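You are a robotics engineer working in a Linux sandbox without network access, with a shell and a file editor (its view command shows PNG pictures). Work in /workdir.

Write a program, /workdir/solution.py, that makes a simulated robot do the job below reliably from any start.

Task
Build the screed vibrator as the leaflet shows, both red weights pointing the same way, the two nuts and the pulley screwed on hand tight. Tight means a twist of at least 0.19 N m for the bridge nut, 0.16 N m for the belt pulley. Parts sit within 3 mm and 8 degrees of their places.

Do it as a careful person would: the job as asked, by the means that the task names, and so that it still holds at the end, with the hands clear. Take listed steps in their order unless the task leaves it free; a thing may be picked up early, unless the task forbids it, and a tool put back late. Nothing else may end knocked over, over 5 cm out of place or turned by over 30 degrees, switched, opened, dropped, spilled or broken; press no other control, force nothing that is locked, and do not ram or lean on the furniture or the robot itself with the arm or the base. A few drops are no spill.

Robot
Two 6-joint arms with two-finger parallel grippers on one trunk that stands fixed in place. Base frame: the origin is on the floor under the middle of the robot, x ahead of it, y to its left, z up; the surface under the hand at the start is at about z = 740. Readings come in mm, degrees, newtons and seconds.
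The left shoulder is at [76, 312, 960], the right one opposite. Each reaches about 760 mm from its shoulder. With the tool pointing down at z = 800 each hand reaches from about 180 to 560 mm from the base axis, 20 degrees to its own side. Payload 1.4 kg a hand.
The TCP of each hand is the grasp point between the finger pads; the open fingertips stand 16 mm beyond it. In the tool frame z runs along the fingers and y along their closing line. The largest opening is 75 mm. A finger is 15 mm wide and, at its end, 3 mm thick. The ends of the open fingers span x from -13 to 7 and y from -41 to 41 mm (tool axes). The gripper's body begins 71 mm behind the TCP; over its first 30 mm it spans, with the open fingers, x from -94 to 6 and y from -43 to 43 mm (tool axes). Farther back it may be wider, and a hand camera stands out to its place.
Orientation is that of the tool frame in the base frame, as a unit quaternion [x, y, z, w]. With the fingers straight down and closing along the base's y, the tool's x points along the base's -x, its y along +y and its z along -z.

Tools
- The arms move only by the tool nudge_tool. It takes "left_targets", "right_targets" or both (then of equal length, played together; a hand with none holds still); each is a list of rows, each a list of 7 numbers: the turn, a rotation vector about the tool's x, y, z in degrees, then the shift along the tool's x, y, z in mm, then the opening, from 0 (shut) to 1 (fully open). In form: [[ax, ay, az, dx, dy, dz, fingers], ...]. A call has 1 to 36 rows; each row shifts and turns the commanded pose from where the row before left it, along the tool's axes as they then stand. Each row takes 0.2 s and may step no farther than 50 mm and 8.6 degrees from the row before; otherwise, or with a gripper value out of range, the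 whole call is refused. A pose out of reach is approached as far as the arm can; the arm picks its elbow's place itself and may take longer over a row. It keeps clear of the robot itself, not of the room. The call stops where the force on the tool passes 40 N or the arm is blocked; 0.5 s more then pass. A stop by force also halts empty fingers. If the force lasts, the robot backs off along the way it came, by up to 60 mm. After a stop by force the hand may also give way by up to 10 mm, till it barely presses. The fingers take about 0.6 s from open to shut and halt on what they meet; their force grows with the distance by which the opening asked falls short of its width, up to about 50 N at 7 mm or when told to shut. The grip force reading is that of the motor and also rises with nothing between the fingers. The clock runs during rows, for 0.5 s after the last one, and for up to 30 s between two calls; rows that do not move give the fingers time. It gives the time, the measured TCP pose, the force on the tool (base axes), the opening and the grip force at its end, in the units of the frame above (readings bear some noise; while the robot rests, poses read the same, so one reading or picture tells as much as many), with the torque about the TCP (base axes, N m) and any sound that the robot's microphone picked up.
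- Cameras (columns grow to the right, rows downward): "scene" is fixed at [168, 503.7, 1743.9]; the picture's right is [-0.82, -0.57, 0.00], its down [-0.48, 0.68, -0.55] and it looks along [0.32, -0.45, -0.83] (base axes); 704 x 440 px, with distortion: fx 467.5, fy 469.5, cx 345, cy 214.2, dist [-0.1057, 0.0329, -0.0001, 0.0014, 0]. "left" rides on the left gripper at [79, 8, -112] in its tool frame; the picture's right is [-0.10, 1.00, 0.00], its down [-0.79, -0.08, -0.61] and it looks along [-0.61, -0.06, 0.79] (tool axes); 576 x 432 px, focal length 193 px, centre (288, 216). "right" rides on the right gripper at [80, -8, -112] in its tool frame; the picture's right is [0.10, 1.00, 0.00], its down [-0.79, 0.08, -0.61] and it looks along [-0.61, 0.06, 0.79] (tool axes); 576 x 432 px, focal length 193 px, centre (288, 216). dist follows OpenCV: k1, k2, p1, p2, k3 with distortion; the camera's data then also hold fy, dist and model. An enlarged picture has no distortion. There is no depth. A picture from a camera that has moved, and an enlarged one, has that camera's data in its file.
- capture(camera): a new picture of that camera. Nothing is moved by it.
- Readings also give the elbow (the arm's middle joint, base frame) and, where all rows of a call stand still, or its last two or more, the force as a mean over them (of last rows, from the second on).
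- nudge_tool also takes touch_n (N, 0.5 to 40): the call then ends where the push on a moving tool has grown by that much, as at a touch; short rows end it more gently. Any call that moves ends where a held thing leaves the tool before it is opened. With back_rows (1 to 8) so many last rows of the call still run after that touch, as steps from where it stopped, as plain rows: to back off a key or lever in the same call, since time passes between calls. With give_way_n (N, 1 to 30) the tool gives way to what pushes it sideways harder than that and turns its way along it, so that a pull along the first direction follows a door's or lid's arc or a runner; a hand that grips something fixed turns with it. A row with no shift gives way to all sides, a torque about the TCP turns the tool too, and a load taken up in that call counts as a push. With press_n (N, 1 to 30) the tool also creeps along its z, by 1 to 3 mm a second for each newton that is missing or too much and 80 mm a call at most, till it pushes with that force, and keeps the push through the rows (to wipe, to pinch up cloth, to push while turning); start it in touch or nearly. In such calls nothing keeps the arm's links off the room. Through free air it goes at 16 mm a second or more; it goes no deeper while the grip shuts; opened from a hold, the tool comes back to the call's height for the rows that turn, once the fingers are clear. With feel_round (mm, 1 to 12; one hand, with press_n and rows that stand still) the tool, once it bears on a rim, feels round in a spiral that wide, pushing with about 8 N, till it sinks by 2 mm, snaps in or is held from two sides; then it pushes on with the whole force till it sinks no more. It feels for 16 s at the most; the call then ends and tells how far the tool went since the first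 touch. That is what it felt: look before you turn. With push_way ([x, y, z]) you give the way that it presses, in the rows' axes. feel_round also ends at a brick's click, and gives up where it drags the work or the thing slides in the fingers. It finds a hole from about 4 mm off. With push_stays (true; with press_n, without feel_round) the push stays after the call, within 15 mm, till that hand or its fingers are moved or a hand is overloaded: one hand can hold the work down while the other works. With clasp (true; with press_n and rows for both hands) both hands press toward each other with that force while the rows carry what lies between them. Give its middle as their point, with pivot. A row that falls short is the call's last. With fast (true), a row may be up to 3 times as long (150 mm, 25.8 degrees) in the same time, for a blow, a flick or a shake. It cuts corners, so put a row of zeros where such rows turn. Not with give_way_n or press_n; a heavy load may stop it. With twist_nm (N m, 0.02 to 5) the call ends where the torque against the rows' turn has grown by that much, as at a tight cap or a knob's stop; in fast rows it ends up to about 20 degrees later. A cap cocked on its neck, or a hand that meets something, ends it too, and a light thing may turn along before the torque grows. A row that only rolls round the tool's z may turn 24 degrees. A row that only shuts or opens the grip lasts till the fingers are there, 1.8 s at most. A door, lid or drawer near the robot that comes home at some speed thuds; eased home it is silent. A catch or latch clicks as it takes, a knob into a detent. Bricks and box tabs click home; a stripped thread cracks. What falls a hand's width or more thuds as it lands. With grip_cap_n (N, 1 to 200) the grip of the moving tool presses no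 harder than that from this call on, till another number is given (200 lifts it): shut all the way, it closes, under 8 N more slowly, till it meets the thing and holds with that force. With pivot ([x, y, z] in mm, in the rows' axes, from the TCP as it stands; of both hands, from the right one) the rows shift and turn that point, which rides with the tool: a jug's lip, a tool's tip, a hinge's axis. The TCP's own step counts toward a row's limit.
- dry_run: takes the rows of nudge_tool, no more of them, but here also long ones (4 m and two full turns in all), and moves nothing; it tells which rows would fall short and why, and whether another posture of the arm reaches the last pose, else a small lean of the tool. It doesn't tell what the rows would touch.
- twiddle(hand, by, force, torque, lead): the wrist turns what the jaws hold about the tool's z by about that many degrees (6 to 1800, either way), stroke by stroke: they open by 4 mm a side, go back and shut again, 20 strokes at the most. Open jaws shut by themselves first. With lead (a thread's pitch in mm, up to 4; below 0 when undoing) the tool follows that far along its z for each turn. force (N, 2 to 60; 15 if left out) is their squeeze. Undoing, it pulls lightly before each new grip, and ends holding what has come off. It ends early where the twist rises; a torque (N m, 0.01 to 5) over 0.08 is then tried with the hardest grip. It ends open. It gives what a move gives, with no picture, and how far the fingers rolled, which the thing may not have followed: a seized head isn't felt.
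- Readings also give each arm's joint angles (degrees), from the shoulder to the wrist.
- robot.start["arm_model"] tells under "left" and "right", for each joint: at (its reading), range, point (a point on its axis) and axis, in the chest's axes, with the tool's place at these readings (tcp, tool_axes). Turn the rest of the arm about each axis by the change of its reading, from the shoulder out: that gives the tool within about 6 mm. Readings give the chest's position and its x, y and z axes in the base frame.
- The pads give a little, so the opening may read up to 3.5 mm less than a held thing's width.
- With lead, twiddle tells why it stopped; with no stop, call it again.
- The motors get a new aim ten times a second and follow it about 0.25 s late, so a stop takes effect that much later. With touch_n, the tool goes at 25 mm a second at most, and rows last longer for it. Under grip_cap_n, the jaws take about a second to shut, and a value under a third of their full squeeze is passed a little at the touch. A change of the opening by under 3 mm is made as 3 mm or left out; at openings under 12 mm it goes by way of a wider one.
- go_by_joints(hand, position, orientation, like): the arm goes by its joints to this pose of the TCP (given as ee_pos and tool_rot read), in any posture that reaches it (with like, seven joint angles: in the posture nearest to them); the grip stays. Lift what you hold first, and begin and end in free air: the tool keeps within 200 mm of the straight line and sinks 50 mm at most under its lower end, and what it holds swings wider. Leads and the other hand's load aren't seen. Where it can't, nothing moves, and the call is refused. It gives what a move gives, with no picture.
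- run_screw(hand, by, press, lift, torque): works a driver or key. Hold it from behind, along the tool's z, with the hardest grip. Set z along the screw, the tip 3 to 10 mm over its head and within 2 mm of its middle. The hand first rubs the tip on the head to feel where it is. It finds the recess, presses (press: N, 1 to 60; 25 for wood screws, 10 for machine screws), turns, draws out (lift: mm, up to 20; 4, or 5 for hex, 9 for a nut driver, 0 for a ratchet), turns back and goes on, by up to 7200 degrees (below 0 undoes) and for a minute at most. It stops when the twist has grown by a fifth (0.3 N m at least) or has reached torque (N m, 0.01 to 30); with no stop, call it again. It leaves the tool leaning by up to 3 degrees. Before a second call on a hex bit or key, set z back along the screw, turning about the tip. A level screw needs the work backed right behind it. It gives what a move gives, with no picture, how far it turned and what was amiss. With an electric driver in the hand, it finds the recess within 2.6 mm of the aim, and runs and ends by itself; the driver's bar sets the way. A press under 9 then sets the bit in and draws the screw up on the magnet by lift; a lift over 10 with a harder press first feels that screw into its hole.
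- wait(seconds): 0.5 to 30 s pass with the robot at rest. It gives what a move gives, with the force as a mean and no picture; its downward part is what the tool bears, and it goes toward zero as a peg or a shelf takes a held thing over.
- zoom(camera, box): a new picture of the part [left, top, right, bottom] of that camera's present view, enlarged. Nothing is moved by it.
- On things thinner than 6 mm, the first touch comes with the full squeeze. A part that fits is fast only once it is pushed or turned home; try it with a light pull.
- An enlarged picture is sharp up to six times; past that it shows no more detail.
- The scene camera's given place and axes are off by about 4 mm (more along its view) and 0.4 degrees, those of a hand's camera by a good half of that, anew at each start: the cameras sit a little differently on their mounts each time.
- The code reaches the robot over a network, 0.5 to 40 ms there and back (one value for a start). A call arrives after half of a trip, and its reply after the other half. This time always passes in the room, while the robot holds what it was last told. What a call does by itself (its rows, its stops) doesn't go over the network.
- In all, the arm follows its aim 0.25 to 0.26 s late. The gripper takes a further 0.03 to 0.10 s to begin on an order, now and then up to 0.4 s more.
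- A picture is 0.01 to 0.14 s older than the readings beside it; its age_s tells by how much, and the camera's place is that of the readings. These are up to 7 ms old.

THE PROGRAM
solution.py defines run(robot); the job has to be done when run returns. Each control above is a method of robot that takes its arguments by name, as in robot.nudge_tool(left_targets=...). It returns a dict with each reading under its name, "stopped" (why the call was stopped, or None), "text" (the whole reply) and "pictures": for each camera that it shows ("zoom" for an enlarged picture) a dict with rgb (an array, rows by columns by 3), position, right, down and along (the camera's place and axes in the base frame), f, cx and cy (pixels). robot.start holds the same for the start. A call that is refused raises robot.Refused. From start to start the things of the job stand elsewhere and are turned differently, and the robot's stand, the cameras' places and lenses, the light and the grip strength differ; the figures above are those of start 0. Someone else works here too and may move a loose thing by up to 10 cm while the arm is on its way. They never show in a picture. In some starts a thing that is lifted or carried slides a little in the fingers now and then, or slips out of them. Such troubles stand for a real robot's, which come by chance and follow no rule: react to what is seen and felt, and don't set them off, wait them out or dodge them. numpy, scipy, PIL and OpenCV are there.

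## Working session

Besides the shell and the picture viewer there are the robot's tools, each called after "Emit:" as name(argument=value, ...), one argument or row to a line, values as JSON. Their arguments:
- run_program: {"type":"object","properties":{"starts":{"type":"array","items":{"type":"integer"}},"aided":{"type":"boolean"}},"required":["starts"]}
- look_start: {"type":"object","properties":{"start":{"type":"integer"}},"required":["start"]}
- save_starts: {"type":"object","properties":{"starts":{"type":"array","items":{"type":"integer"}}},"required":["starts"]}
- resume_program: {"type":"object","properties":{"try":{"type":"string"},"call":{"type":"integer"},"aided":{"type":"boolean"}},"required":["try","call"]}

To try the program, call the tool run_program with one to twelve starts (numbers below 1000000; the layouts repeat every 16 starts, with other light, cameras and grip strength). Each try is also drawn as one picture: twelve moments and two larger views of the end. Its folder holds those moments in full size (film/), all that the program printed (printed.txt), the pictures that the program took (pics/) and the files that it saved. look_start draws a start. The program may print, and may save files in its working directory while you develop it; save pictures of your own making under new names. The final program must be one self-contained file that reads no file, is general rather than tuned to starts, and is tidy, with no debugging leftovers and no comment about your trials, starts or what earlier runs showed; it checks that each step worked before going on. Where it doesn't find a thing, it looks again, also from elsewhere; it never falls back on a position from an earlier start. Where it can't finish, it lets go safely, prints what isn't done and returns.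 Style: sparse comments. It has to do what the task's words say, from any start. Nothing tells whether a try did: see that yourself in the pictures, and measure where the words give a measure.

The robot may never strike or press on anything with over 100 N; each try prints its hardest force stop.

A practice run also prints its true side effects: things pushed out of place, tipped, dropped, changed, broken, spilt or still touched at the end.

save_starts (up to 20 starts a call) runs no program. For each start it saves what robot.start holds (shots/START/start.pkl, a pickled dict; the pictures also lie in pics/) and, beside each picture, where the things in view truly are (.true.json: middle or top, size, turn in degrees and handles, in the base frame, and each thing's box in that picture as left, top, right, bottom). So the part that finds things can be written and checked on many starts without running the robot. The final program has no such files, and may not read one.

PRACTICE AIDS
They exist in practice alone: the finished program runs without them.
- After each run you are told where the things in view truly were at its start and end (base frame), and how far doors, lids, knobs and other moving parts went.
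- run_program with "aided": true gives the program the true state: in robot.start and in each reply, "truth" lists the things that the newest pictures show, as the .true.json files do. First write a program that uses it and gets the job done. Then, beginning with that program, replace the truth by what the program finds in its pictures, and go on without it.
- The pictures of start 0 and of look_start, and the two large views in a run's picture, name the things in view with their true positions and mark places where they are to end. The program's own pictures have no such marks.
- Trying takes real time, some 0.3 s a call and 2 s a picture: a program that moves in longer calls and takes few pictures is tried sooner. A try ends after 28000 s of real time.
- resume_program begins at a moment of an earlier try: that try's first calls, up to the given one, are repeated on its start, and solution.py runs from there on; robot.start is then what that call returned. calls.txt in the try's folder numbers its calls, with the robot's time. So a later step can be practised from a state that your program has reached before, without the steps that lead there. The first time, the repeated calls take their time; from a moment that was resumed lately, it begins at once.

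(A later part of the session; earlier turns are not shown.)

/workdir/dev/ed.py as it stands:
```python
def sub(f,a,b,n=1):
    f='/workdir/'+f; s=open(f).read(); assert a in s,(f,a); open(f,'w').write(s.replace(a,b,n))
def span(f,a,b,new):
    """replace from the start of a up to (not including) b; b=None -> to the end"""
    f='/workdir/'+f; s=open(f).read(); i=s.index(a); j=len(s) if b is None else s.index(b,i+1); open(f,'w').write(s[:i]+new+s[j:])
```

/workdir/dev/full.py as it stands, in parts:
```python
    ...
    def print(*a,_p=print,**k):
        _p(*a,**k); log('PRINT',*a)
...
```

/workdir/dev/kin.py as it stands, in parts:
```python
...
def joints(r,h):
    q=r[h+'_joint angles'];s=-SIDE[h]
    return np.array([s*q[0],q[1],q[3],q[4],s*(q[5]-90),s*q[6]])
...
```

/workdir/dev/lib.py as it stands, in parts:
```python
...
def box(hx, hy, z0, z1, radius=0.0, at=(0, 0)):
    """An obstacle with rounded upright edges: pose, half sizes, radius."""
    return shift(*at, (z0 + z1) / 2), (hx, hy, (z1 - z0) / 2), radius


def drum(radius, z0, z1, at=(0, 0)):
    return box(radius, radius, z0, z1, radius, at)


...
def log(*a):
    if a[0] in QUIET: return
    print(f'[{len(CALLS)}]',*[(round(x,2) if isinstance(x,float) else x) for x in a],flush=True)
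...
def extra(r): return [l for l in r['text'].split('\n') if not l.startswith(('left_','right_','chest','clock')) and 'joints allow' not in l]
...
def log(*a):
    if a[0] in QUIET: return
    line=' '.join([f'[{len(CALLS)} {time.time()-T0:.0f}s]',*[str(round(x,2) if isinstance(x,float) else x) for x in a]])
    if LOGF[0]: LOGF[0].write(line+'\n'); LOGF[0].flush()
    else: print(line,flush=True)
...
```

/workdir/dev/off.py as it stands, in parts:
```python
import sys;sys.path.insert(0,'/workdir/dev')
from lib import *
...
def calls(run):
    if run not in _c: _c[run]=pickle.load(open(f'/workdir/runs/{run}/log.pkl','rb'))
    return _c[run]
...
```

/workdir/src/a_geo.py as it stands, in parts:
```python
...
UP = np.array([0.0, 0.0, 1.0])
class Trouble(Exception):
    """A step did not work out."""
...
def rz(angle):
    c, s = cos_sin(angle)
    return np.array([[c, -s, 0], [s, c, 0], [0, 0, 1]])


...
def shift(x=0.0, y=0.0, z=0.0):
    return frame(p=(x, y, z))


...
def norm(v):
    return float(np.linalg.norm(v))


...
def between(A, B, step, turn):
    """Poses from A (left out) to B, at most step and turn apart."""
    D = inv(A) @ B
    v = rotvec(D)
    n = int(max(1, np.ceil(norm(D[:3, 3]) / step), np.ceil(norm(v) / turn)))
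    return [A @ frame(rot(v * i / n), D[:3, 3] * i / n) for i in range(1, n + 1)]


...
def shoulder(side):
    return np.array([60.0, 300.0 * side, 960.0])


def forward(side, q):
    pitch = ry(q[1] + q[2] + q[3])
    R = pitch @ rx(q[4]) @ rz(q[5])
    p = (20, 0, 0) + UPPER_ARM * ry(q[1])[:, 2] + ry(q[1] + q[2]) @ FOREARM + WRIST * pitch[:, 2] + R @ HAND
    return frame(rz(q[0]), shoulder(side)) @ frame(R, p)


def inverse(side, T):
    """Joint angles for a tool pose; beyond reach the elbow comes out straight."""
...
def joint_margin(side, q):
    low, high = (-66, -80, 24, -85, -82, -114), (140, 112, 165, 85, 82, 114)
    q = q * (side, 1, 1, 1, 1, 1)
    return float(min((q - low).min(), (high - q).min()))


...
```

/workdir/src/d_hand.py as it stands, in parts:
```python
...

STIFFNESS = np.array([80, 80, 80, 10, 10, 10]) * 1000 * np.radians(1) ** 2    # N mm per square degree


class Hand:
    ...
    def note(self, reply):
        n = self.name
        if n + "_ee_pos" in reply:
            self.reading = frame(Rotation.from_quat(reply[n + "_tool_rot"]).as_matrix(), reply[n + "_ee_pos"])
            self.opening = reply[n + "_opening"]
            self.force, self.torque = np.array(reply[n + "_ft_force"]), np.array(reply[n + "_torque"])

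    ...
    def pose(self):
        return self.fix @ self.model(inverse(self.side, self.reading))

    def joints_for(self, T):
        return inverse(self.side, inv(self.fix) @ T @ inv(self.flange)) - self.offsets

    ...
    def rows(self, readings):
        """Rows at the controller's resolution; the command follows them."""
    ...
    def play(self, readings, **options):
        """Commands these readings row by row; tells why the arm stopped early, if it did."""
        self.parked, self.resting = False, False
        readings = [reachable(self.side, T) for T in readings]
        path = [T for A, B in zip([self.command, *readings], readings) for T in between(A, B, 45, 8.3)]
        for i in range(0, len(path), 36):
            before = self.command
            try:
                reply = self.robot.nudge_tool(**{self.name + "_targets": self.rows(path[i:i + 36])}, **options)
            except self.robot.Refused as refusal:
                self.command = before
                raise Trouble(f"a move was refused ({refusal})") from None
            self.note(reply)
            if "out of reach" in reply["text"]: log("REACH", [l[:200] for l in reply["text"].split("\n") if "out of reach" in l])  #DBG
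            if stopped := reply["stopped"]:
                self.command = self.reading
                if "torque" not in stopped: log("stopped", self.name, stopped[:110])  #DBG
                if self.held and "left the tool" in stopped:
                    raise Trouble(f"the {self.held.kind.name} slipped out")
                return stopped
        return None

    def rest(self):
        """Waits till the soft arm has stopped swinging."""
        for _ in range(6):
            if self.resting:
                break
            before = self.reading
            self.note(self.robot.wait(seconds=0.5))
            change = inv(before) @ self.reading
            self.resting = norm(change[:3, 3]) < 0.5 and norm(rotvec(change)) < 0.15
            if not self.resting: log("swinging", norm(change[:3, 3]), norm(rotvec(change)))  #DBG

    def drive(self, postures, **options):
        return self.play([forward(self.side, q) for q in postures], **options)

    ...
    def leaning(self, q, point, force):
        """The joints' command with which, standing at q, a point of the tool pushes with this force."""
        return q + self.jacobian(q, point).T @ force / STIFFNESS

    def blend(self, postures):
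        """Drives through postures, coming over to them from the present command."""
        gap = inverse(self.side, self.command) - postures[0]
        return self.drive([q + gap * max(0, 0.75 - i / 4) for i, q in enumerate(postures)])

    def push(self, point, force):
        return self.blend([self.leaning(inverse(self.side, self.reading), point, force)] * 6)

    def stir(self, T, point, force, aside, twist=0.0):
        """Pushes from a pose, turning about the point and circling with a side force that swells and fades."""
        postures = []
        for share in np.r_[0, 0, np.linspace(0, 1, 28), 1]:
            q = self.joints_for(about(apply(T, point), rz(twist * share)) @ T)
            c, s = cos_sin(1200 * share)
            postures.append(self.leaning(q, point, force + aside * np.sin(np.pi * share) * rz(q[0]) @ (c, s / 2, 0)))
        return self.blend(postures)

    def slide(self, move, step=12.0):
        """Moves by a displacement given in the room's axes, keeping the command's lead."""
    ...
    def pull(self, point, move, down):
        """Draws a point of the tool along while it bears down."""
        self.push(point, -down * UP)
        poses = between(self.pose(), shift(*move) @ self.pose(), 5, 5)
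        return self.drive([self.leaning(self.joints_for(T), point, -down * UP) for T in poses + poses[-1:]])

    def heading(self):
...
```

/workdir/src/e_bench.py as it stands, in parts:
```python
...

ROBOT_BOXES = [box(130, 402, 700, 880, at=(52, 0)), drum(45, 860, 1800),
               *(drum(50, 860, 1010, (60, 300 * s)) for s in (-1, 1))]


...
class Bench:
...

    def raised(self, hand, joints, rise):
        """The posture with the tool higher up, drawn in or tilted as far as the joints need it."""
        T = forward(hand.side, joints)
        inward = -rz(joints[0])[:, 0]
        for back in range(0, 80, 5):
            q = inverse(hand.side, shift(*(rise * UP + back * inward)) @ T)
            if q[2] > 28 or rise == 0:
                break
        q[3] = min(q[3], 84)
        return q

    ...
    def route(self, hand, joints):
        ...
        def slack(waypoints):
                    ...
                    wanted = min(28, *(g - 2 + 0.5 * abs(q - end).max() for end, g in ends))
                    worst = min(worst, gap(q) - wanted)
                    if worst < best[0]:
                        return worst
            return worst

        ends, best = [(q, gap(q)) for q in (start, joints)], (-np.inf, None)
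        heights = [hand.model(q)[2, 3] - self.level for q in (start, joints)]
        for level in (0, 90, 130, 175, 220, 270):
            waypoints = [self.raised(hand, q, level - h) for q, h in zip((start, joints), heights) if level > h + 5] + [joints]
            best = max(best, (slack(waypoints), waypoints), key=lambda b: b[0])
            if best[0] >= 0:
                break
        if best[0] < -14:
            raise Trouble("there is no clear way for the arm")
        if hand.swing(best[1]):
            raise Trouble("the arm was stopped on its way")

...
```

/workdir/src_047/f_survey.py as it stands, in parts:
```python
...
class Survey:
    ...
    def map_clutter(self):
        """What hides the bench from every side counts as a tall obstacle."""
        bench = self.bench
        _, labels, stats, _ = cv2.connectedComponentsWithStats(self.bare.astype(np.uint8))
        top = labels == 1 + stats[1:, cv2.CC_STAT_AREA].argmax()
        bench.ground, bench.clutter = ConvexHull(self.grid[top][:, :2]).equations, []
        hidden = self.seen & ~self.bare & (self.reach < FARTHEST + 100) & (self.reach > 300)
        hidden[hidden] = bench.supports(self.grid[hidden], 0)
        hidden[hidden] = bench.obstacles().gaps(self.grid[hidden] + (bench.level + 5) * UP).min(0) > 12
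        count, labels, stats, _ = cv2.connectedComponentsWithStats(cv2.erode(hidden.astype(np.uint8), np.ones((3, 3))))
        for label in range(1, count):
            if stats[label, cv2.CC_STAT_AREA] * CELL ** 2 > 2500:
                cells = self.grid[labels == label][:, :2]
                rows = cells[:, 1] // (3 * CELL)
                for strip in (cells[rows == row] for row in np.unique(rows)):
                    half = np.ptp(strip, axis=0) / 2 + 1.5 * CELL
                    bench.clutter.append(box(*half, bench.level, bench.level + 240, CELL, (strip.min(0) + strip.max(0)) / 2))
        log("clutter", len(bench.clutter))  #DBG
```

```bash
cd /workdir; rm -rf src_048; cp -r src src_048; cat > /tmp/e1.py <<'E'
import sys; sys.path.insert(0,'/workdir/dev')
from ed import *
f='src/a_geo.py'
sub(f,"""    return float(min((q - low).min(), (high - q).min()))""","""    return float(min(((q - low) * (1, 1, 0.5, 1, 1, 1)).min(), (high - q).min()))""")
f='src/d_hand.py'
sub(f,"""            self.opening = reply[n + "_opening"]
""","""            self.opening, self.angles = reply[n + "_opening"], reply[n + "_joint angles"]
""")
span(f,"""            if stopped := reply["stopped"]:""","""    def rest(self):""",'''            if stopped := reply["stopped"] or "out of reach" in reply["text"] and "out of reach":
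                self.command = self.reading
                if "torque" not in stopped: log("stopped", self.name, stopped[:110])  #DBG
                if not any(cause in stopped for cause in (TWIST_STOP, SLIP_STOP)):
                    self.rebase()
                if self.held and SLIP_STOP in stopped:
                    raise Trouble(f"the {self.held.kind.name} slipped out")
                return stopped
        return ""

    def rebase(self):
        """Makes the present pose the command, which is not known once rows have fallen short."""
        with suppress(self.robot.Refused):
            self.note(self.robot.go_by_joints(hand=self.name, position=self.reading[:3, 3].tolist(), like=list(self.angles),
                                              orientation=Rotation.from_matrix(self.reading[:3, :3]).as_quat().tolist()))

''')
sub(f,"""    # N mm per square degree
""","""    # N mm per square degree
TWIST_STOP, SLIP_STOP = "torque", "left the tool"
""")
sub(f,'''    def blend(self, postures):
        """Drives through postures, coming over to them from the present command."""
        gap = inverse(self.side, self.command) - postures[0]
        return self.drive([q + gap * max(0, 0.75 - i / 4) for i, q in enumerate(postures)])
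''','''    def blend(self, postures, rows=4):
        """Drives through postures, coming over to them from the present command in so many rows."""
        gap = inverse(self.side, self.command) - postures[0]
        return self.drive([q + gap * max(0, 1 - i / rows) for i, q in enumerate(postures, 1)])
''')
sub(f,"def stir(self, T, point, force, aside, twist=0.0):","def stir(self, T, point, force, aside, twist=0.0, rows=4):")
sub(f,"""        return self.blend(postures)

    def slide""","""        return self.blend(postures, rows)

    def slide""")
sub(f,"""        self.push(point, -down * UP)
        poses = between(self.pose(), shift(*move) @ self.pose(), 5, 5)
        return self.drive([self.leaning(self.joints_for(T), point, -down * UP) for T in poses + poses[-1:]])
""","""        self.push(point, -down * UP)
        poses, force = between(self.pose(), shift(*move) @ self.pose(), 5, 5), down * (0.4 * move / norm(move) - UP)
        return self.blend([self.leaning(self.joints_for(T), point, force) for T in poses + poses[-1:]])
""")
f='src/e_bench.py'
sub(f,"""ROBOT_BOXES = [box(130, 402, 700, 880, at=(52, 0)), drum(45, 860, 1800),
""","""ROBOT_BOXES = [box(130, 402, 700, 880, at=(52, 0)), drum(45, 860, 1800),
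               *(box(138, 36, 700, 900, 12, (52, 396 * s)) for s in (-1, 1)),
""")
sub(f,'''    def raised(self, hand, joints, rise):
        """The posture with the tool higher up, drawn in or tilted as far as the joints need it."""
        T = forward(hand.side, joints)
        inward = -rz(joints[0])[:, 0]
        for back in range(0, 80, 5):
            q = inverse(hand.side, shift(*(rise * UP + back * inward)) @ T)
            if q[2] > 28 or rise == 0:
                break
''','''    def raised(self, hand, joints, rise, reach=np.inf):
        """The posture with the tool higher up and within a reach, drawn in or tilted as far as the joints need it."""
        T = forward(hand.side, joints)
        inward, least = -rz(joints[0])[:, 0], max(0, norm((T[:3, 3] - shoulder(hand.side))[:2]) - reach)
        for back in least + np.arange(0, 80, 5):
            q = inverse(hand.side, shift(*(rise * UP + back * inward)) @ T)
            if q[2] > 28:
                break
''')
sub(f,"""        for level in (0, 90, 130, 175, 220, 270):
            waypoints = [self.raised(hand, q, level - h) for q, h in zip((start, joints), heights) if level > h + 5] + [joints]
            best = max(best, (slack(waypoints), waypoints), key=lambda b: b[0])
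            if best[0] >= 0:
                break
""","""        for reach, level in product((None, 320, 260), (0, 90, 130, 175, 220, 270, 320)):
            legs = [[self.raised(hand, q, level - h)] if level > h + 5 else [] for q, h in zip((start, joints), heights)]
            inner = [self.raised(hand, q, max(0, level - h), reach) for q, h in zip((start, joints), heights) if reach]
            waypoints = [*legs[0], *inner, *legs[1], joints]
            if min(joint_margin(hand.side, q) for q in inner or [joints]) > 0 or not inner:
                best = max(best, (slack(waypoints), waypoints), key=lambda b: b[0])
            if best[0] >= 0 or best[0] > -6 and level == 320:
                break
""")
sub(f,"""            if min(joint_margin(hand.side, q) for q in inner or [joints]) > 0 or not inner:""","""            if all(joint_margin(hand.side, q) > 0 for q in inner):""")
sub('src/f_survey.py',"bench.level + 240","bench.level + 265")
E
python3 /tmp/e1.py; cat dev/ed.py; grep -h -o "stopped in row[^\"]\{0,200\}" runs/048_start19/calls.txt | head -3; cd dev; python3 - <<'E'
from off import *
import collections,re
c=collections.Counter()
for r in glob.glob('../runs/04[678]*'):
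    for n,k,d in calls(os.path.basename(r)):
        if d.get('stopped'): c[re.sub(r'[0-9.]+','#',d['stopped'])]+=1
        for l in extra(d):
            if 'sound' in l or 'hear' in l: c[re.sub(r'[0-9.]+','#',l)]+=1
for k,v in c.most_common(): print(v,k[:230])
E
```

```text
def sub(f,a,b,n=1):
    f='/workdir/'+f; s=open(f).read(); assert a in s,(f,a); open(f,'w').write(s.replace(a,b,n))
def span(f,a,b,new):
    """replace from the start of a up to (not including) b; b=None -> to the end"""
    f='/workdir/'+f; s=open(f).read(); i=s.index(a); j=len(s) if b is None else s.index(b,i+1); open(f,'w').write(s[:i]+new+s[j:])
25 stopped in row # (right hand): the torque grew by the amount asked; the commanded pose is now the measured one
18 stopped in row # (left hand): the torque grew by the amount asked; the commanded pose is now the measured one
5 stopped in row # (right hand): the held thing left the tool; the commanded pose is now the measured one
5 stopped in row # (right hand): the force on the tool passed its limit at # N (the readings are from after the stop); the commanded pose is now the measured one
2 stopped in row # (right hand): the arm was blocked; the commanded pose is now the measured one
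2 stopped in row # (left hand): the force on the tool passed its limit at # N (the readings are from after the stop); the commanded pose is now the measured one
2 stopped in row # (left hand): the held thing left the tool; the commanded pose is now the measured one
2 heard: thud
2 stopped in row # (left hand): the arm was blocked; the commanded pose is now the measured one
1 stopped in row # (left hand): the arm was blocked (hand on something outside); the commanded pose is now the measured one
```

```bash
cd /workdir; ls; wc -l src/*.py; cat build.py; cat dev/ed.py; cat src/a_geo.py
```

```text
build.py
dev
mont.py
pics
runs
shots
solution.py
src
src_047
src_048
start0
v
   164 src/a_geo.py
   311 src/b_shapes.py
   146 src/c_vision.py
   237 src/d_hand.py
   259 src/e_bench.py
   192 src/f_survey.py
   231 src/g_plan.py
   201 src/h_skills.py
   472 src/i_job.py
  2213 total
#!/usr/bin/env python3
"""build.py [main]  : dev build with dev/<main>.py appended;  build.py final : strip #DBG"""
import sys,glob,re,os
os.chdir('/workdir')
src=''.join(open(f).read() for f in sorted(glob.glob('src/*.py')))
mode=sys.argv[1] if len(sys.argv)>1 else 'lib'
open('dev/lib.py','w').write(src+open('dev/dbg.py').read())
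if mode=='final':
    src=''.join(l for l in src.splitlines(True) if '#DBG' not in l).rstrip()+'\n'
    open('solution.py','w').write(src)
elif mode!='lib':
    open('solution.py','w').write(src+open('dev/dbg.py').read()+open(f'dev/{mode}.py').read())
def sub(f,a,b,n=1):
    f='/workdir/'+f; s=open(f).read(); assert a in s,(f,a); open(f,'w').write(s.replace(a,b,n))
def span(f,a,b,new):
    """replace from the start of a up to (not including) b; b=None -> to the end"""
    f='/workdir/'+f; s=open(f).read(); i=s.index(a); j=len(s) if b is None else s.index(b,i+1); open(f,'w').write(s[:i]+new+s[j:])
"""Assembles the screed vibrator with two soft arms, guided by their hand cameras.

Poses are 4x4 matrices in mm and degrees. The arms' joint offsets are calibrated on the
fixed base plate, and every fine move is corrected from edge fits of the parts' outlines.
"""
from contextlib import suppress
from dataclasses import dataclass, replace
from itertools import permutations, product, takewhile

import cv2
import numpy as np
from scipy.optimize import least_squares
from scipy.spatial import ConvexHull
from scipy.spatial.transform import Rotation

SIDE = {"left": 1, "right": -1}
NOMINAL_BENCH = 740.0
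UP = np.array([0.0, 0.0, 1.0])


class Trouble(Exception):
    """A step did not work out."""


# ---------------------------------------------------------------- frames and kinematics

def cos_sin(angle):
    return np.cos(np.radians(angle)), np.sin(np.radians(angle))


def rx(angle):
    c, s = cos_sin(angle)
    return np.array([[1, 0, 0], [0, c, -s], [0, s, c]])


def ry(angle):
    c, s = cos_sin(angle)
    return np.array([[c, 0, s], [0, 1, 0], [-s, 0, c]])


def rz(angle):
    c, s = cos_sin(angle)
    return np.array([[c, -s, 0], [s, c, 0], [0, 0, 1]])


def rot(vector):
    return cv2.Rodrigues(np.radians(np.asarray(vector, float)))[0]


def rotvec(T):
    return Rotation.from_matrix(T[:3, :3]).as_rotvec(degrees=True)


def frame(R=None, p=(0, 0, 0)):
    T = np.eye(4)
    if R is not None:
        T[:3, :3] = R
    T[:3, 3] = p
    return T


def shift(x=0.0, y=0.0, z=0.0):
    return frame(p=(x, y, z))


def spin(angle):
    return frame(rz(angle))


def inv(T):
    return frame(T[:3, :3].T, -T[:3, :3].T @ T[:3, 3])


def apply(T, points):
    return np.asarray(points, float) @ T[:3, :3].T + T[:3, 3]


def norm(v):
    return float(np.linalg.norm(v))


def wrap(angle, period=360):
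    return (angle + period / 2) % period - period / 2


def bearing_of(v):
    return float(np.degrees(np.arctan2(v[1], v[0])))


def lean_of(T):
    return float(np.degrees(np.arccos(np.clip(T[2, 2], -1, 1))))


def upright(T):
    axis = np.cross(T[:3, 2], UP)
    return frame(rot(axis / max(norm(axis), 1e-9) * lean_of(T)) @ T[:3, :3], T[:3, 3])


def about(point, R):
    return shift(*point) @ frame(R) @ shift(*np.negative(point))


def tool_axes(heading, tilt, roll=0):
    """Fingers down, then tilted to point along the heading; the camera trails."""
    return rz(heading) @ ry(180 - tilt) @ rz(roll)


def between(A, B, step, turn):
    """Poses from A (left out) to B, at most step and turn apart."""
    D = inv(A) @ B
    v = rotvec(D)
    n = int(max(1, np.ceil(norm(D[:3, 3]) / step), np.ceil(norm(v) / turn)))
    return [A @ frame(rot(v * i / n), D[:3, 3] * i / n) for i in range(1, n + 1)]


def eased(A, B, step, turn):
    """The same with the last step drawn out, so that a soft arm does not overshoot."""
    poses = [A, *between(A, B, step, turn)]
    D = inv(poses[-2]) @ B
    return poses[1:-1] + [poses[-2] @ frame(rot(share * rotvec(D)), share * D[:3, 3]) for share in (0.6, 0.88, 1)]


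UPPER_ARM, FOREARM, WRIST, HAND = 264.0, np.array([-60.0, 0, 245]), 74.0, np.array([44, 0, 166.4])


def shoulder(side):
    return np.array([60.0, 300.0 * side, 960.0])


def forward(side, q):
    pitch = ry(q[1] + q[2] + q[3])
    R = pitch @ rx(q[4]) @ rz(q[5])
    p = (20, 0, 0) + UPPER_ARM * ry(q[1])[:, 2] + ry(q[1] + q[2]) @ FOREARM + WRIST * pitch[:, 2] + R @ HAND
    return frame(rz(q[0]), shoulder(side)) @ frame(R, p)


def inverse(side, T):
    """Joint angles for a tool pose; beyond reach the elbow comes out straight."""
    w = T[:3, 3] - T[:3, :3] @ HAND - shoulder(side)
    swing = bearing_of(w)
    M = rz(-swing) @ T[:3, :3]
    pitch = np.arctan2(M[0, 2], M[2, 2]) % (2 * np.pi)
    r, z = np.hypot(w[0], w[1]) - 20 - WRIST * np.sin(pitch), w[2] - WRIST * np.cos(pitch)
    fore = norm(FOREARM)
    bend = np.arccos(np.clip((r * r + z * z - UPPER_ARM ** 2 - fore ** 2) / (2 * UPPER_ARM * fore), -1, 1))
    lift = np.arctan2(r, z) - np.arctan2(fore * np.sin(bend), UPPER_ARM + fore * np.cos(bend))
    elbow = bend + np.arctan2(-FOREARM[0], FOREARM[2])
    rest = lift, elbow, pitch - lift - elbow, -np.arcsin(np.clip(M[1, 2], -1, 1)), np.arctan2(M[1, 0], M[1, 1])
    return np.array([swing, *np.degrees(rest)])


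def joint_margin(side, q):
    low, high = (-66, -80, 24, -85, -82, -114), (140, 112, 165, 85, 82, 114)
    q = q * (side, 1, 1, 1, 1, 1)
    return float(min(((q - low) * (1, 1, 0.5, 1, 1, 1)).min(), (high - q).min()))


def reachable(side, T):
    """The pose itself, or one near it that keeps the joints off their ends."""
    q = inverse(side, T)
    allowed = np.clip(q, (-145, -86, 17, -87, -87, -117), (145, 116, 173, 87, 87, 117))
    return T if (q == allowed).all() else forward(side, allowed)
```

```bash
cd /workdir; cat src/b_shapes.py src/c_vision.py
```

```text
# ---------------------------------------------------------------- shapes

def arc(radius, start, stop, count):
    return radius * np.column_stack(cos_sin(np.linspace(start, stop, count)))


def hexagon(flats, turn=0):
    return arc(flats / np.sqrt(3), turn, turn + 300, 6)


def rounded(hx, hy, radius):
    corner = arc(radius, 0, 90, 5) + (hx - radius, hy - radius)
    return np.vstack([corner, corner[::-1] * (-1, 1), -corner, corner[::-1] * (1, -1)])


class Outline:
    """A circle (given by its radius) or a convex polygon around the origin."""

    def __init__(self, form):
        self.radius = float(form) if np.isscalar(form) else None
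        self.xy = arc(form, 0, 352.5, 48) if self.radius else np.array(form, float)
        self.sides = np.roll(self.xy, -1, 0) - self.xy
        self.lengths = np.hypot(*self.sides.T)
        self.extent = np.hypot(*self.xy.T).max()
        dense = self.along(self.lengths.sum() / 400)[0]
        angles = np.arctan2(dense[:, 1], dense[:, 0])
        self.polar = np.sort(angles), np.hypot(*dense.T)[np.argsort(angles)]

    def along(self, step):
        ends = np.r_[0, np.cumsum(self.lengths)]
        n = max(12, int(ends[-1] / step))
        if self.radius:
            unit = arc(1, 0, 360 - 360 / n, n)
            return self.radius * unit, unit[:, ::-1] * (-1, 1)
        t = (np.arange(n) + 0.5) / n * ends[-1]
        i = np.searchsorted(ends, t) - 1
        way = self.sides[i] / self.lengths[i, None]
        return self.xy[i] + way * (t - ends[i])[:, None], way

    def depth(self, x, y):
        return (self.radius or np.interp(np.arctan2(y, x), *self.polar)) - np.hypot(x, y)


class Solid:
    """Upright prism. Edges to fit: t(op), b(ottom), s(ides), and the bore's top (i) and bottom (j)."""

    def __init__(self, form, z0, z1, bore=None, at=(0, 0), edges="tbsij", step=1.5):
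        self.outer, self.bore = Outline(form), None if bore is None else Outline(bore)
        self.z0, self.z1, self.at, self.edges, self.step = z0, z1, np.array(at, float), edges, step
        points, ways = [np.zeros((0, 3))], [np.zeros((0, 3))]
        for key, outline, z in (("t", self.outer, z1), ("b", self.outer, z0), ("i", self.bore, z1), ("j", self.bore, z0)):
            if key in edges and outline:
                p, d = outline.along(step)
                points.append(np.c_[p + self.at, np.full(len(p), z)])
                ways.append(np.c_[d, np.zeros(len(p))])
        self.points, self.ways = np.vstack(points), np.vstack(ways)
        rim = self.outer.along(9)[0] + self.at
        self.surface = np.vstack([np.c_[rim, np.full(len(rim), z)] for z in np.linspace(z0, z1, int((z1 - z0) / 15) + 2)])

    def samples(self, eye):
        if "s" not in self.edges:
            return self.points, self.ways
        e, xy = eye[:2] - self.at, self.outer.xy
        if self.outer.radius:
            half = np.degrees(np.arccos(min(1, self.outer.radius / max(norm(e), 1e-6))))
            xy = arc(self.outer.radius, bearing_of(e) - half, bearing_of(e) + half, 2)
        elif len(xy) != 6:
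            seen = np.arctan2((xy - e) @ (-e[1], e[0]), (e - xy) @ e)
            xy = xy[[seen.argmin(), seen.argmax()]]
        n = max(2, int((self.z1 - self.z0) / self.step))
        z = self.z0 + (np.arange(n) + 0.5) / n * (self.z1 - self.z0)
        sides = np.c_[np.repeat(xy + self.at, n, 0), np.tile(z, len(xy))]
        return np.vstack([self.points, sides]), np.vstack([self.ways, np.tile(UP, (len(sides), 1))])

    def hides(self, points, eye):
        ray = eye - points
        rise = np.where(abs(ray[:, 2]) < 1e-6, 1e-6, ray[:, 2])
        ta, tb = (self.z0 + 0.15 - points[:, 2]) / rise, (self.z1 - 0.15 - points[:, 2]) / rise
        p, run = points[:, :2] - self.at, (ray[:, :2] ** 2).sum(1) + 1e-9
        middle = -(p * ray[:, :2]).sum(1) / run
        miss = ((p + middle[:, None] * ray[:, :2]) ** 2).sum(1)
        half = np.sqrt(np.maximum(0, self.outer.extent ** 2 - miss) / run)
        t0 = np.maximum(np.clip(np.minimum(ta, tb), 0, 1), middle - half)
        t1 = np.minimum(np.clip(np.maximum(ta, tb), 0, 1), middle + half)
        k, hidden = np.flatnonzero(t1 > t0), np.zeros(len(points), bool)
        if len(k):
            t = t0[k, None] + (t1 - t0)[k, None] * np.linspace(0, 1, 9)
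            x, y = p[k, :1] + t * ray[k, :1], p[k, 1:] + t * ray[k, 1:2]
            inside = self.outer.depth(x, y) > 0.25
            if self.bore:
                inside &= self.bore.depth(x, y) < -0.25
            hidden[k] = inside.any(1)
        return hidden


class Moved:
    """A solid in another pose."""

    def __init__(self, body, pose):
        self.body, self.pose, self.surface = body, pose, apply(pose, body.surface)

    def samples(self, eye):
        points, ways = self.body.samples(apply(inv(self.pose), eye))
        return apply(self.pose, points), ways @ self.pose[:3, :3].T

    def hides(self, points, eye):
        return self.body.hides(apply(inv(self.pose), points), apply(inv(self.pose), eye))


class Wire:
    """A polyline of edges that hides nothing."""

    def __init__(self, corners, step=1.2):
        corners = np.array(corners, float)
        sides = np.diff(corners, axis=0)
        lengths = np.linalg.norm(sides, axis=1)
        counts = np.maximum(4, lengths / step).astype(int)
        self.points = np.vstack([a + d * (np.arange(n)[:, None] + 0.5) / n for a, d, n in zip(corners, sides, counts)])
        self.ways = np.repeat(sides / lengths[:, None], counts, 0)

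    def samples(self, eye):
        return self.points, self.ways

    def hides(self, points, eye):
        return np.zeros(len(points), bool)


class Hull:
    """A convex body that only hides."""

    def __init__(self, corners):
        self.surface = np.array(corners, float)
        self.planes = np.unique(ConvexHull(corners).equations.round(6), axis=0)

    def hides(self, points, eye):
        a = points @ self.planes[:, :3].T + self.planes[:, 3]
        b = self.planes[:, :3] @ eye + self.planes[:, 3]
        t = a / np.where(a == b, 1e-9, a - b)
        enter = np.where((a > 0) & (b <= 0), t, 0).max(1)
        leave = np.where((a <= 0) & (b > 0), t, 1).min(1)
        return (enter < leave) & ~((a > 0) & (b > 0)).any(1)


def box(hx, hy, z0, z1, radius=0.0, at=(0, 0)):
    """An obstacle with rounded upright edges: pose, half sizes, radius."""
    return shift(*at, (z0 + z1) / 2), (hx, hy, (z1 - z0) / 2), radius


def drum(radius, z0, z1, at=(0, 0)):
    return box(radius, radius, z0, z1, radius, at)


@dataclass(eq=False)
class Kind:
    name: str
    shape: list
    boxes: list
    height: float
    period: int = 0          # turn that maps it onto itself; 0 if round
    width: float = 0.0       # between the fingers
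    tip: float = 3.0         # height of the fingertips on it
    grip_at: tuple = (0, 0)
    grip_turns: tuple = ()   # headings of the hand, in its axes; any if empty
    tilts: tuple = (-16, -8, 8, 15, 22, 29, 36, 42, 48)
    middle: tuple = (0, 0)
    sure: float = 0.62       # quality of a fit that identifies it
    flanks: tuple = ()       # further edges, which help when it is seen from the side

    def __post_init__(self):
        self.surface = np.vstack([body.surface for body in self.shape])
        self.radius = np.hypot(*(self.surface[:, :2] - self.middle).T).max()
        self.bulk = np.linalg.norm(self.surface - (*self.middle, self.height / 2), axis=1).max()


POST_Y, STUD_TOP, BRIDGE_LEVEL, SEAT_FLOOR = 72.0, 118.7, 89.8, 18.8
SHAFT_LEVEL, SHAFT_TOP = 19.0, 121.0
POSTS = [(0, -POST_Y), (0, POST_Y)]


def base_shape():
    shape = [Solid(rounded(50, 100, 8.6), 0, 11.7, edges="tb", step=4),
             Solid(26.9, 11.7, 24.7, bore=20.35, edges="tbi", step=3),
             Solid(20.35, 11.7, SEAT_FLOOR, bore=10.9, edges="ti", step=3)]
    shape += [Solid(12.1, 11.7, 12.7, at=at, edges="t", step=3) for at in product((-35, 35), (-82, 82))]
    for at in POSTS:
        shape += [Solid(12.9, 17.7, BRIDGE_LEVEL, at=at, edges="ts", step=3),
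                  Solid(15.9, 11.7, 12.7, at=at, edges="b", step=4),
                  Solid(7.9, BRIDGE_LEVEL, STUD_TOP - 1.5, at=at, edges="bs", step=2),
                  Solid(6.4, STUD_TOP - 1.5, STUD_TOP, at=at, edges="t", step=2)]
    return shape


def bridge_shape():
    corner = arc(12, 0, 90, 4) + (4, 4)
    arm = np.vstack([corner, [(-54, 16), (-54, -16)], corner[::-1] * (1, -1)])
    shape = [Solid(26.87, 0, 14, bore=12.85, edges="ti", step=2),
             *(Solid(arm * s, 0, 14, bore=8.47, at=(POST_Y * s, 0), edges="ti", step=2) for s in (-1, 1))]
    for body, other in permutations(shape, 2):
        outside = other.outer.depth(*(body.points[:, :2] - other.at).T) < 0
        body.points, body.ways = body.points[outside], body.ways[outside]
    return shape


WEIGHT_OUTLINE = np.vstack([[(24, -11.8)], arc(18.07, 30, 150, 7), [(-24, -11.8)], arc(52, 242.5, 297.5, 9)])
SIXTHS = tuple(range(0, 360, 60))

BASE = Kind("base", base_shape(),
            [box(50, 100, 0, 13, 8), drum(27, 0, 24.7), *(drum(7, 0, 22, at) for at in product((-35, 35), (-82, 82))),
             *(drum(13, 0, BRIDGE_LEVEL, at) for at in POSTS), *(drum(8, 0, STUD_TOP, at) for at in POSTS)], 11.7, 180)
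BEARING = Kind("bearing",
               [Solid(20, 0, 11.15, bore=8.7, edges="t", step=2), Solid(18.86, 11.15, 12, bore=9.3, edges="t", step=2),
                Solid(16.75, 11.9, 12, bore=12.03, edges="ti"), Solid(11.5, 11.15, 12, bore=9.28, edges="i")],
               [drum(20, 0, 12)], 12, width=40, tip=5, flanks=(Solid(20, 0.85, 11.15, edges="bs", step=2),))
SHAFT = Kind("shaft",
             [Solid(8.35, 0, 12, edges=""), Solid(15, 12, 17.2, edges="t"), Solid(14.3, 17.2, 17.9, edges=""),
              Solid(hexagon(19.1), 17.9, 69.1, edges="tbs"), Solid(8.35, 69.1, 89.8, edges="tbs"),
              Solid(5.9, 90.8, 100.5, edges="s"), Solid(4.42, 100.5, 102, edges="t")],
             [drum(15, 0, 18), drum(11, 0, 69), drum(8.5, 0, 102)], 102, 60, width=19.1, tip=52, grip_turns=SIXTHS,
             tilts=(8, 15, 22, 29, 36, 44, 52, 60), sure=0.55)
LAID_DOWN = frame(ry(95), (0, 0, 11.5)) @ shift(z=-58)
LYING_SHAFT = Kind("shaft",
                   [Moved(body, LAID_DOWN) for body in
                    (Solid(8.35, 0.8, 12, edges="bs"), Solid(15, 12, 17.2, edges="tbs"), Solid(10.7, 17.9, 69.1, edges="s"),
                     Solid(8.35, 69.1, 89.8, edges="ts"), Solid(5.9, 90.8, 101, edges="ts"))],
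                   [(LAID_DOWN @ T, half, radius) for T, half, radius in SHAFT.boxes], 30, 360,
                   width=20.5, grip_turns=(0, 180), tilts=(-32, -26, 8, 22, 36, 42), middle=(-7, 0), sure=0.58)
WEIGHT = Kind("weight", [Solid(WEIGHT_OUTLINE, 0, 18, bore=hexagon(19.67))],
              [box(24, 21, 0, 18, 4, (0, -31)), drum(18.1, 0, 18)], 18, 360,
              width=48, tip=4, grip_at=(0, -24), grip_turns=(90, 270), middle=(0, -17))
SPACER = Kind("spacer", [Solid(16, 0.56, 12.35, bore=11.6, edges="tb"), Solid(15.37, 12.35, 13, bore=12.15, edges="ti")],
              [drum(16, 0, 13)], 13, width=32)
BRIDGE = Kind("bridge", bridge_shape(), [box(88, 16, 0, 14, 12), drum(27, 0, 14)], 14, 180,
              width=53.8, grip_turns=tuple(a + b for a in (0, 180) for b in (0, -12, 12, -24, 24)))
NUT = Kind("nut", [Solid(hexagon(24), 0, 13, bore=8.23, edges="ti", step=1)], [drum(13.5, 0, 13)], 13, 60,
           width=24, tip=4, grip_turns=SIXTHS, sure=0.76, flanks=(Solid(hexagon(24), 0, 13, edges="bs"),))
PULLEY = Kind("pulley",
              [Solid(28, 0.4, 4.4, edges="tbs"), Solid(18, 4.4, 15.4, edges=""), Solid(28, 15.4, 19.4, bore=22, edges="bs"),
               Solid(27.5, 19.4, 20, bore=22, edges="ti"), Solid(22, 16, 17, edges=""), Solid(11, 17, 20, bore=6.34, edges="ti")],
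              [drum(28, 0, 20)], 20, width=56, tip=2)
BLOCK = Kind("block", [Solid(rounded(40, 40, 4.3), 0, 30, bore=9, edges="tbi", step=2.5)], [box(40, 40, 0, 30)], 30, 90)
PARTS_LIST = {"bearing": 2, "shaft": 1, "weight": 2, "spacer": 1, "bridge": 1, "nut": 2, "pulley": 1}


# ---------------------------------------------------------------- the gripper

FULL_OPENING = 75.0
FINGER_LEVELS = (15.0, -13.0, -37.0, -47.0, -63.0)
FINGER_BACK = (-7.5, -40.0, -68.0, -94.0, -94.0)
FINGER_THICKNESS = (3.0, 7.6, 17.5, 24.0, 34.0)
FINGER_FRONT = 6.2
PAD = np.array([-1.0, 0.0, 9.0])
TIP_CORNERS = np.array(list(product((5.9, -7.4), (-2.8, 2.8), [14.8])))


def finger_edges(opening):
    corners = np.array([(5.8, 17.2, -36), (5.8, 7.56, -12.7), (5.9, 2.7, 14.6), (5.9, 0, 14.6), (-7.4, 0, 14.6), (-38.1, 0, -29)])
    return [Wire((corners + (0, opening / 2 + 0.1, 0)) * (1, s, 1)) for s in (-1, 1)]


def gripper_hulls(opening):
    sections = [np.array(list(product((back - 1, FINGER_FRONT + 0.5), (opening / 2, opening / 2 + thick + 1), [z + 0.3])))
                for z, back, thick in zip(FINGER_LEVELS, FINGER_BACK, FINGER_THICKNESS)]
    hulls = [Hull(np.vstack([sections[i], sections[j]]) * (1, s, 1)) for i, j in ((0, 1), (1, 4)) for s in (-1, 1)]
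    return hulls + [Hull(list(product((-94, 10), (-46, 46), (-62, -104)))), Hull(list(product((-76, -10), (-32, 32), (-104, -240))))]


def shell(xs, ys, zs, step):
    axes = [np.linspace(a, b, int(abs(b - a) / step) + 2) for a, b in (xs, ys, zs)]
    grid = np.array(list(product(*axes)))
    return grid[((grid == grid.min(0)) | (grid == grid.max(0))).any(1)]


def finger_cloud():
    slices = []
    for z in (15, 11, 7, 2, -4, -11, -19, -28, -37, -47, -55):
        back, thick = (np.interp(-z, np.negative(FINGER_LEVELS), v) for v in (FINGER_BACK, FINGER_THICKNESS))
        slices.append(np.c_[np.unique(shell((back, FINGER_FRONT), (0, thick), (0, 0), 7 if z > 0 else 12)[:, :2], axis=0)])
        slices[-1] = np.c_[slices[-1], np.full(len(slices[-1]), z)]
    return np.vstack(slices)


FINGER_CLOUD = finger_cloud()
BODY_CLOUD = np.vstack([shell((-94, 8), (-43, 43), (-64, -101), 13), shell((-76, -12), (-32, 32), (-110, -250), 33),
                        shell((0, 70), (-8, 8), (-118, -134), 17), shell((72, 100), (-22, 22), (-106, -138), 15)])
ABOVE_TIPS = np.r_[np.tile(FINGER_CLOUD[:, 2] < -10, 2), np.ones(len(BODY_CLOUD), bool)]


def gripper_cloud(opening):
    finger = FINGER_CLOUD + (0, opening / 2, 0)
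    return np.vstack([finger, finger * (1, -1, 1), BODY_CLOUD])


class Obstacles:
    def __init__(self, boxes, floor):
        poses, halves, radii = zip(*boxes)
        self.into, self.floor = np.array([inv(T) for T in poses]), floor
        self.half, self.radius = np.array(halves, float)[:, None], np.array(radii, float)[:, None]

    def gaps(self, points, pick=slice(None)):
        into, radius = self.into[pick], self.radius[pick]
        d = abs(points @ into[:, :3, :3].transpose(0, 2, 1) + into[:, None, :3, 3]) - self.half[pick]
        x, y = d[..., 0] + radius, d[..., 1] + radius
        flat = np.hypot(np.maximum(x, 0), np.maximum(y, 0)) + np.minimum(np.maximum(x, y), 0) - radius
        return np.hypot(np.maximum(flat, 0), np.maximum(d[..., 2], 0)) + np.minimum(np.maximum(flat, d[..., 2]), 0)

    def clearance(self, points, enough=40.0):
        middle = (points.min(0) + points.max(0)) / 2
        near = self.gaps(middle[None])[:, 0] < np.linalg.norm(points - middle, axis=1).max() + enough
        return float(self.gaps(points, near).min(initial=enough))


# ---------------------------------------------------------------- edge fitting

@dataclass
class Fit:
    pose: np.ndarray     # in the camera's frame
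    quality: float       # share of the expected edges that are there
    seen: float = 0.0    # share of the unobstructed edges that are in view


def hidden_by(shape, points, eye):
    return np.any([body.hides(points, eye) for body in shape], 0)


def disc(radius, cell, levels=(0,)):
    axis = np.arange(-int(radius / cell), int(radius / cell) + 1) * cell
    grid = np.stack(np.meshgrid(axis, axis, levels), -1).reshape(-1, 3)
    return grid[np.hypot(grid[:, 0], grid[:, 1]) <= radius + cell / 2]


class View:
    """A picture; poses of things are in the camera's frame."""

    def __init__(self, picture):
        self.rgb, self.f = picture["rgb"], picture["f"]
        self.centre = np.array([picture["cx"], picture["cy"]]) - 0.5
        self.size = np.array(self.rgb.shape[1::-1])
        axes = np.array([picture["right"], picture["down"], picture["along"]], float).T
        self.told = frame(Rotation.from_matrix(axes).as_matrix(), picture["position"])
        self.image = cv2.GaussianBlur(np.sqrt(self.rgb.astype(np.float32) + 8) * 16, (0, 0), 0.8)
        self.blockers, self.joints, self.hand = [], None, None

    def pixels(self, X):
        return self.f * X[..., :2] / np.maximum(X[..., 2:], 1e-3) + self.centre

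    def covers(self, X):
        uv = self.pixels(X)
        return (X[..., 2] > 20) & ((uv > 3) & (uv < self.size - 4)).all(-1)

    def meets(self, X, radius):
        """Whether a ball reaches into the picture."""
        ray = np.r_[(np.clip(self.pixels(X), 0, self.size) - self.centre) / self.f, 1]
        return X[2] > -radius and norm(np.cross(X, ray)) < radius * norm(ray)

    def shows(self, X, others=()):
        keep = self.covers(X)
        for shape, T in (*others, *self.blockers):
            keep[keep] = ~hidden_by(shape, apply(inv(T), X[keep]), inv(T)[:3, 3])
        return keep

    def sample(self, uv, image=None):
        uv = uv.astype(np.float32)
        return cv2.remap(self.image if image is None else image, uv[..., 0], uv[..., 1],
                         cv2.INTER_LINEAR, borderMode=cv2.BORDER_REPLICATE)

    def silhouette(self, things, grow=0):
        mask = np.zeros(self.rgb.shape[:2], np.uint8)
        for shape, T in things:
            for X in (apply(T, body.surface) for body in shape):
                if X[:, 2].min() > 10:
                    cv2.fillConvexPoly(mask, cv2.convexHull(self.pixels(X).round().astype(np.int32)), 1)
        return cv2.dilate(mask, np.ones((2 * grow + 1,) * 2)) > 0

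    def edges(self, shape, T, others=()):
        """Visible edge points and directions of a shape, and the share of them that nothing else hides."""
        eye = inv(T)[:3, 3]
        points, ways = (np.vstack(a) for a in zip(*(body.samples(eye) for body in shape)))
        sight = (eye - points) / np.linalg.norm(eye - points, axis=1)[:, None]
        own = ~hidden_by(shape, points, eye) & (abs((sight * ways).sum(1)) < 0.98)
        keep = self.shows(apply(T, points[own]), others)
        return points[own][keep], ways[own][keep], keep.sum() / max(1, own.sum())

    def match(self, uv, normals, sigma):
        """Offset along each normal to the likeliest edge, and its weight."""
        reach = int(2.5 * sigma + 2)
        k = np.arange(-reach, reach + 0.1, 0.5)
        line, along = uv[:, None] + k[:, None] * normals[:, None], normals[:, None, ::-1] * (1, -1)
        profile = sum(self.sample(line + o * along) for o in (-1.5, 0, 1.5)) / 3
        slope = np.linalg.norm(profile[:, 2:] - profile[:, :-2], axis=2)
        a, b, c = slope[:, :-2], slope[:, 1:-1], slope[:, 2:]
        peak = (b >= a) & (b > c)
        at = np.where(peak, k[2:-2] + 0.25 * (a - c) / np.minimum(a - 2 * b + c, -1e-6), 0)
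        weight = peak * b * b / (b * b + 100) * np.exp(-0.5 * (at / sigma) ** 2)
        best = np.arange(len(uv)), weight.argmax(1)
        return at[best], weight[best]

    def refine(self, shape, T, spread, sigmas=(5, 4, 3, 2, 1.5, 1, 1), others=(), prior=None):
        """Fits a pose to the edges; spread is its prior's sigmas (turns, shifts) in the shape's axes."""
        prior, stiffness = T if prior is None else prior, np.diag(1 / np.square(np.array(spread, float)))
        for sigma in sigmas:
            points, ways, seen = self.edges(shape, T, others)
            if len(points) < 12:
                return Fit(T, 0.0)
            X = apply(T, points)
            uv = self.pixels(X)
            normals = (self.pixels(X + 0.2 * ways @ T[:3, :3].T) - uv)[:, ::-1] * (1, -1)
            normals /= np.linalg.norm(normals, axis=1)[:, None] + 1e-9
            offset, weight = self.match(uv, normals, sigma)
            pull = np.c_[normals, -(normals * X[:, :2]).sum(1) / X[:, 2]] * self.f / X[:, 2:] @ T[:3, :3]
            J, E, x = np.c_[np.radians(np.cross(points, pull)), pull], inv(T) @ prior, np.zeros(6)
            back = stiffness @ np.r_[rotvec(E), E[:3, 3]]
            for _ in range(4):
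                w = weight / (1 + ((offset - J @ x) / (0.5 * sigma)) ** 2) / (1 + sigma) ** 2
                x = np.linalg.solve(J.T @ (J * w[:, None]) + stiffness, J.T @ (w * offset) + back)
            T = T @ frame(rot(x[:3]), x[3:])
        return Fit(T, float(np.mean(np.minimum(1, 2 * weight) * (abs(offset - J @ x) < 1))), seen)

    def directions(self, coarse):
        """Edge directions at a coarser scale, as complex numbers with the doubled angle."""
        small = cv2.resize(self.image, None, fx=1 / coarse, fy=1 / coarse, interpolation=cv2.INTER_AREA)
        gx, gy = (cv2.Sobel(small, cv2.CV_32F, *d, scale=0.125) for d in ((1, 0), (0, 1)))
        xx, yy, xy = (gx * gx).sum(2), (gy * gy).sum(2), (gx * gy).sum(2)
        doubled = cv2.GaussianBlur(np.dstack([yy - xx, -2 * xy]) / (xx + yy + 150)[..., None], (0, 0), 0.8)
        return np.pad(doubled[..., 0] + 1j * doubled[..., 1], 1)

    def scan(self, shape, poses, moves, coarse, others=(), count=3):
        """Tries each of the poses at each of the shifts; gives the best ones."""
        directions, moves, found = self.directions(coarse), np.asarray(moves, np.float32), []
        for T in poses:
            points, ways, _ = self.edges(shape, T, others)
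            if len(points) < 12:
                continue
            pick = np.linspace(0, len(points) - 1, min(len(points), 100)).astype(int)
            X = apply(T, points[pick]).astype(np.float32)
            along = (self.pixels(X + 0.2 * ways[pick] @ T[:3, :3].T) - self.pixels(X)) @ (1, 1j)
            scale = np.float32(self.f / coarse) / np.maximum(X[:, 2] + moves[:, 2:], 1)
            u, v = (np.clip((X[:, k] + moves[:, k:k + 1]) * scale + np.float32((self.centre[k] + 0.5) / coarse + 1),
                            0, directions.shape[1 - k] - 1).astype(np.int32) for k in (0, 1))
            score = (directions[v, u] @ np.exp(-2j * np.angle(along)).astype(np.complex64)).real / len(X)
            for _ in range(min(len(moves), count if len(poses) < 4 else 1)):
                best = score.argmax()
                found.append((float(score[best]), shift(*moves[best]) @ T))
                score[np.linalg.norm(moves - moves[best], axis=1) < 4 * coarse * X[:, 2].mean() / self.f] = -1
        return [T for _, T in sorted(found, key=lambda hit: -hit[0])[:count]]

    def find(self, shape, poses, moves, cell, spread, others=(), count=3):
        """The best fit among the poses and shifts, which lie about a cell apart."""
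        coarse = max(1.0, cell * self.f / apply(poses[0], np.vstack([body.surface for body in shape]))[:, 2].mean())
        sigmas = (*np.geomspace(np.clip(1.5 * coarse, 3, 9), 1, 7), 1)
        fits = [self.refine(shape, T, spread, sigmas, others) for T in self.scan(shape, poses, moves, coarse, others, count)]
        return max(fits, key=lambda fit: fit.quality, default=Fit(poses[0], 0.0))

    def locate(self, kind, guess, radius, spread, turns=(0,), lifts=(0,), cell=0.7, others=(), count=3):
        """Finds a thing that stands about like guess, within radius and at one of the turns and lifts."""
        middle = shift(*kind.middle)
        poses = [guess @ middle @ spin(turn) @ inv(middle) for turn in turns]
        return self.find(kind.shape, poses, disc(radius, cell, lifts) @ guess[:3, :3].T, cell, spread, others, count)
```

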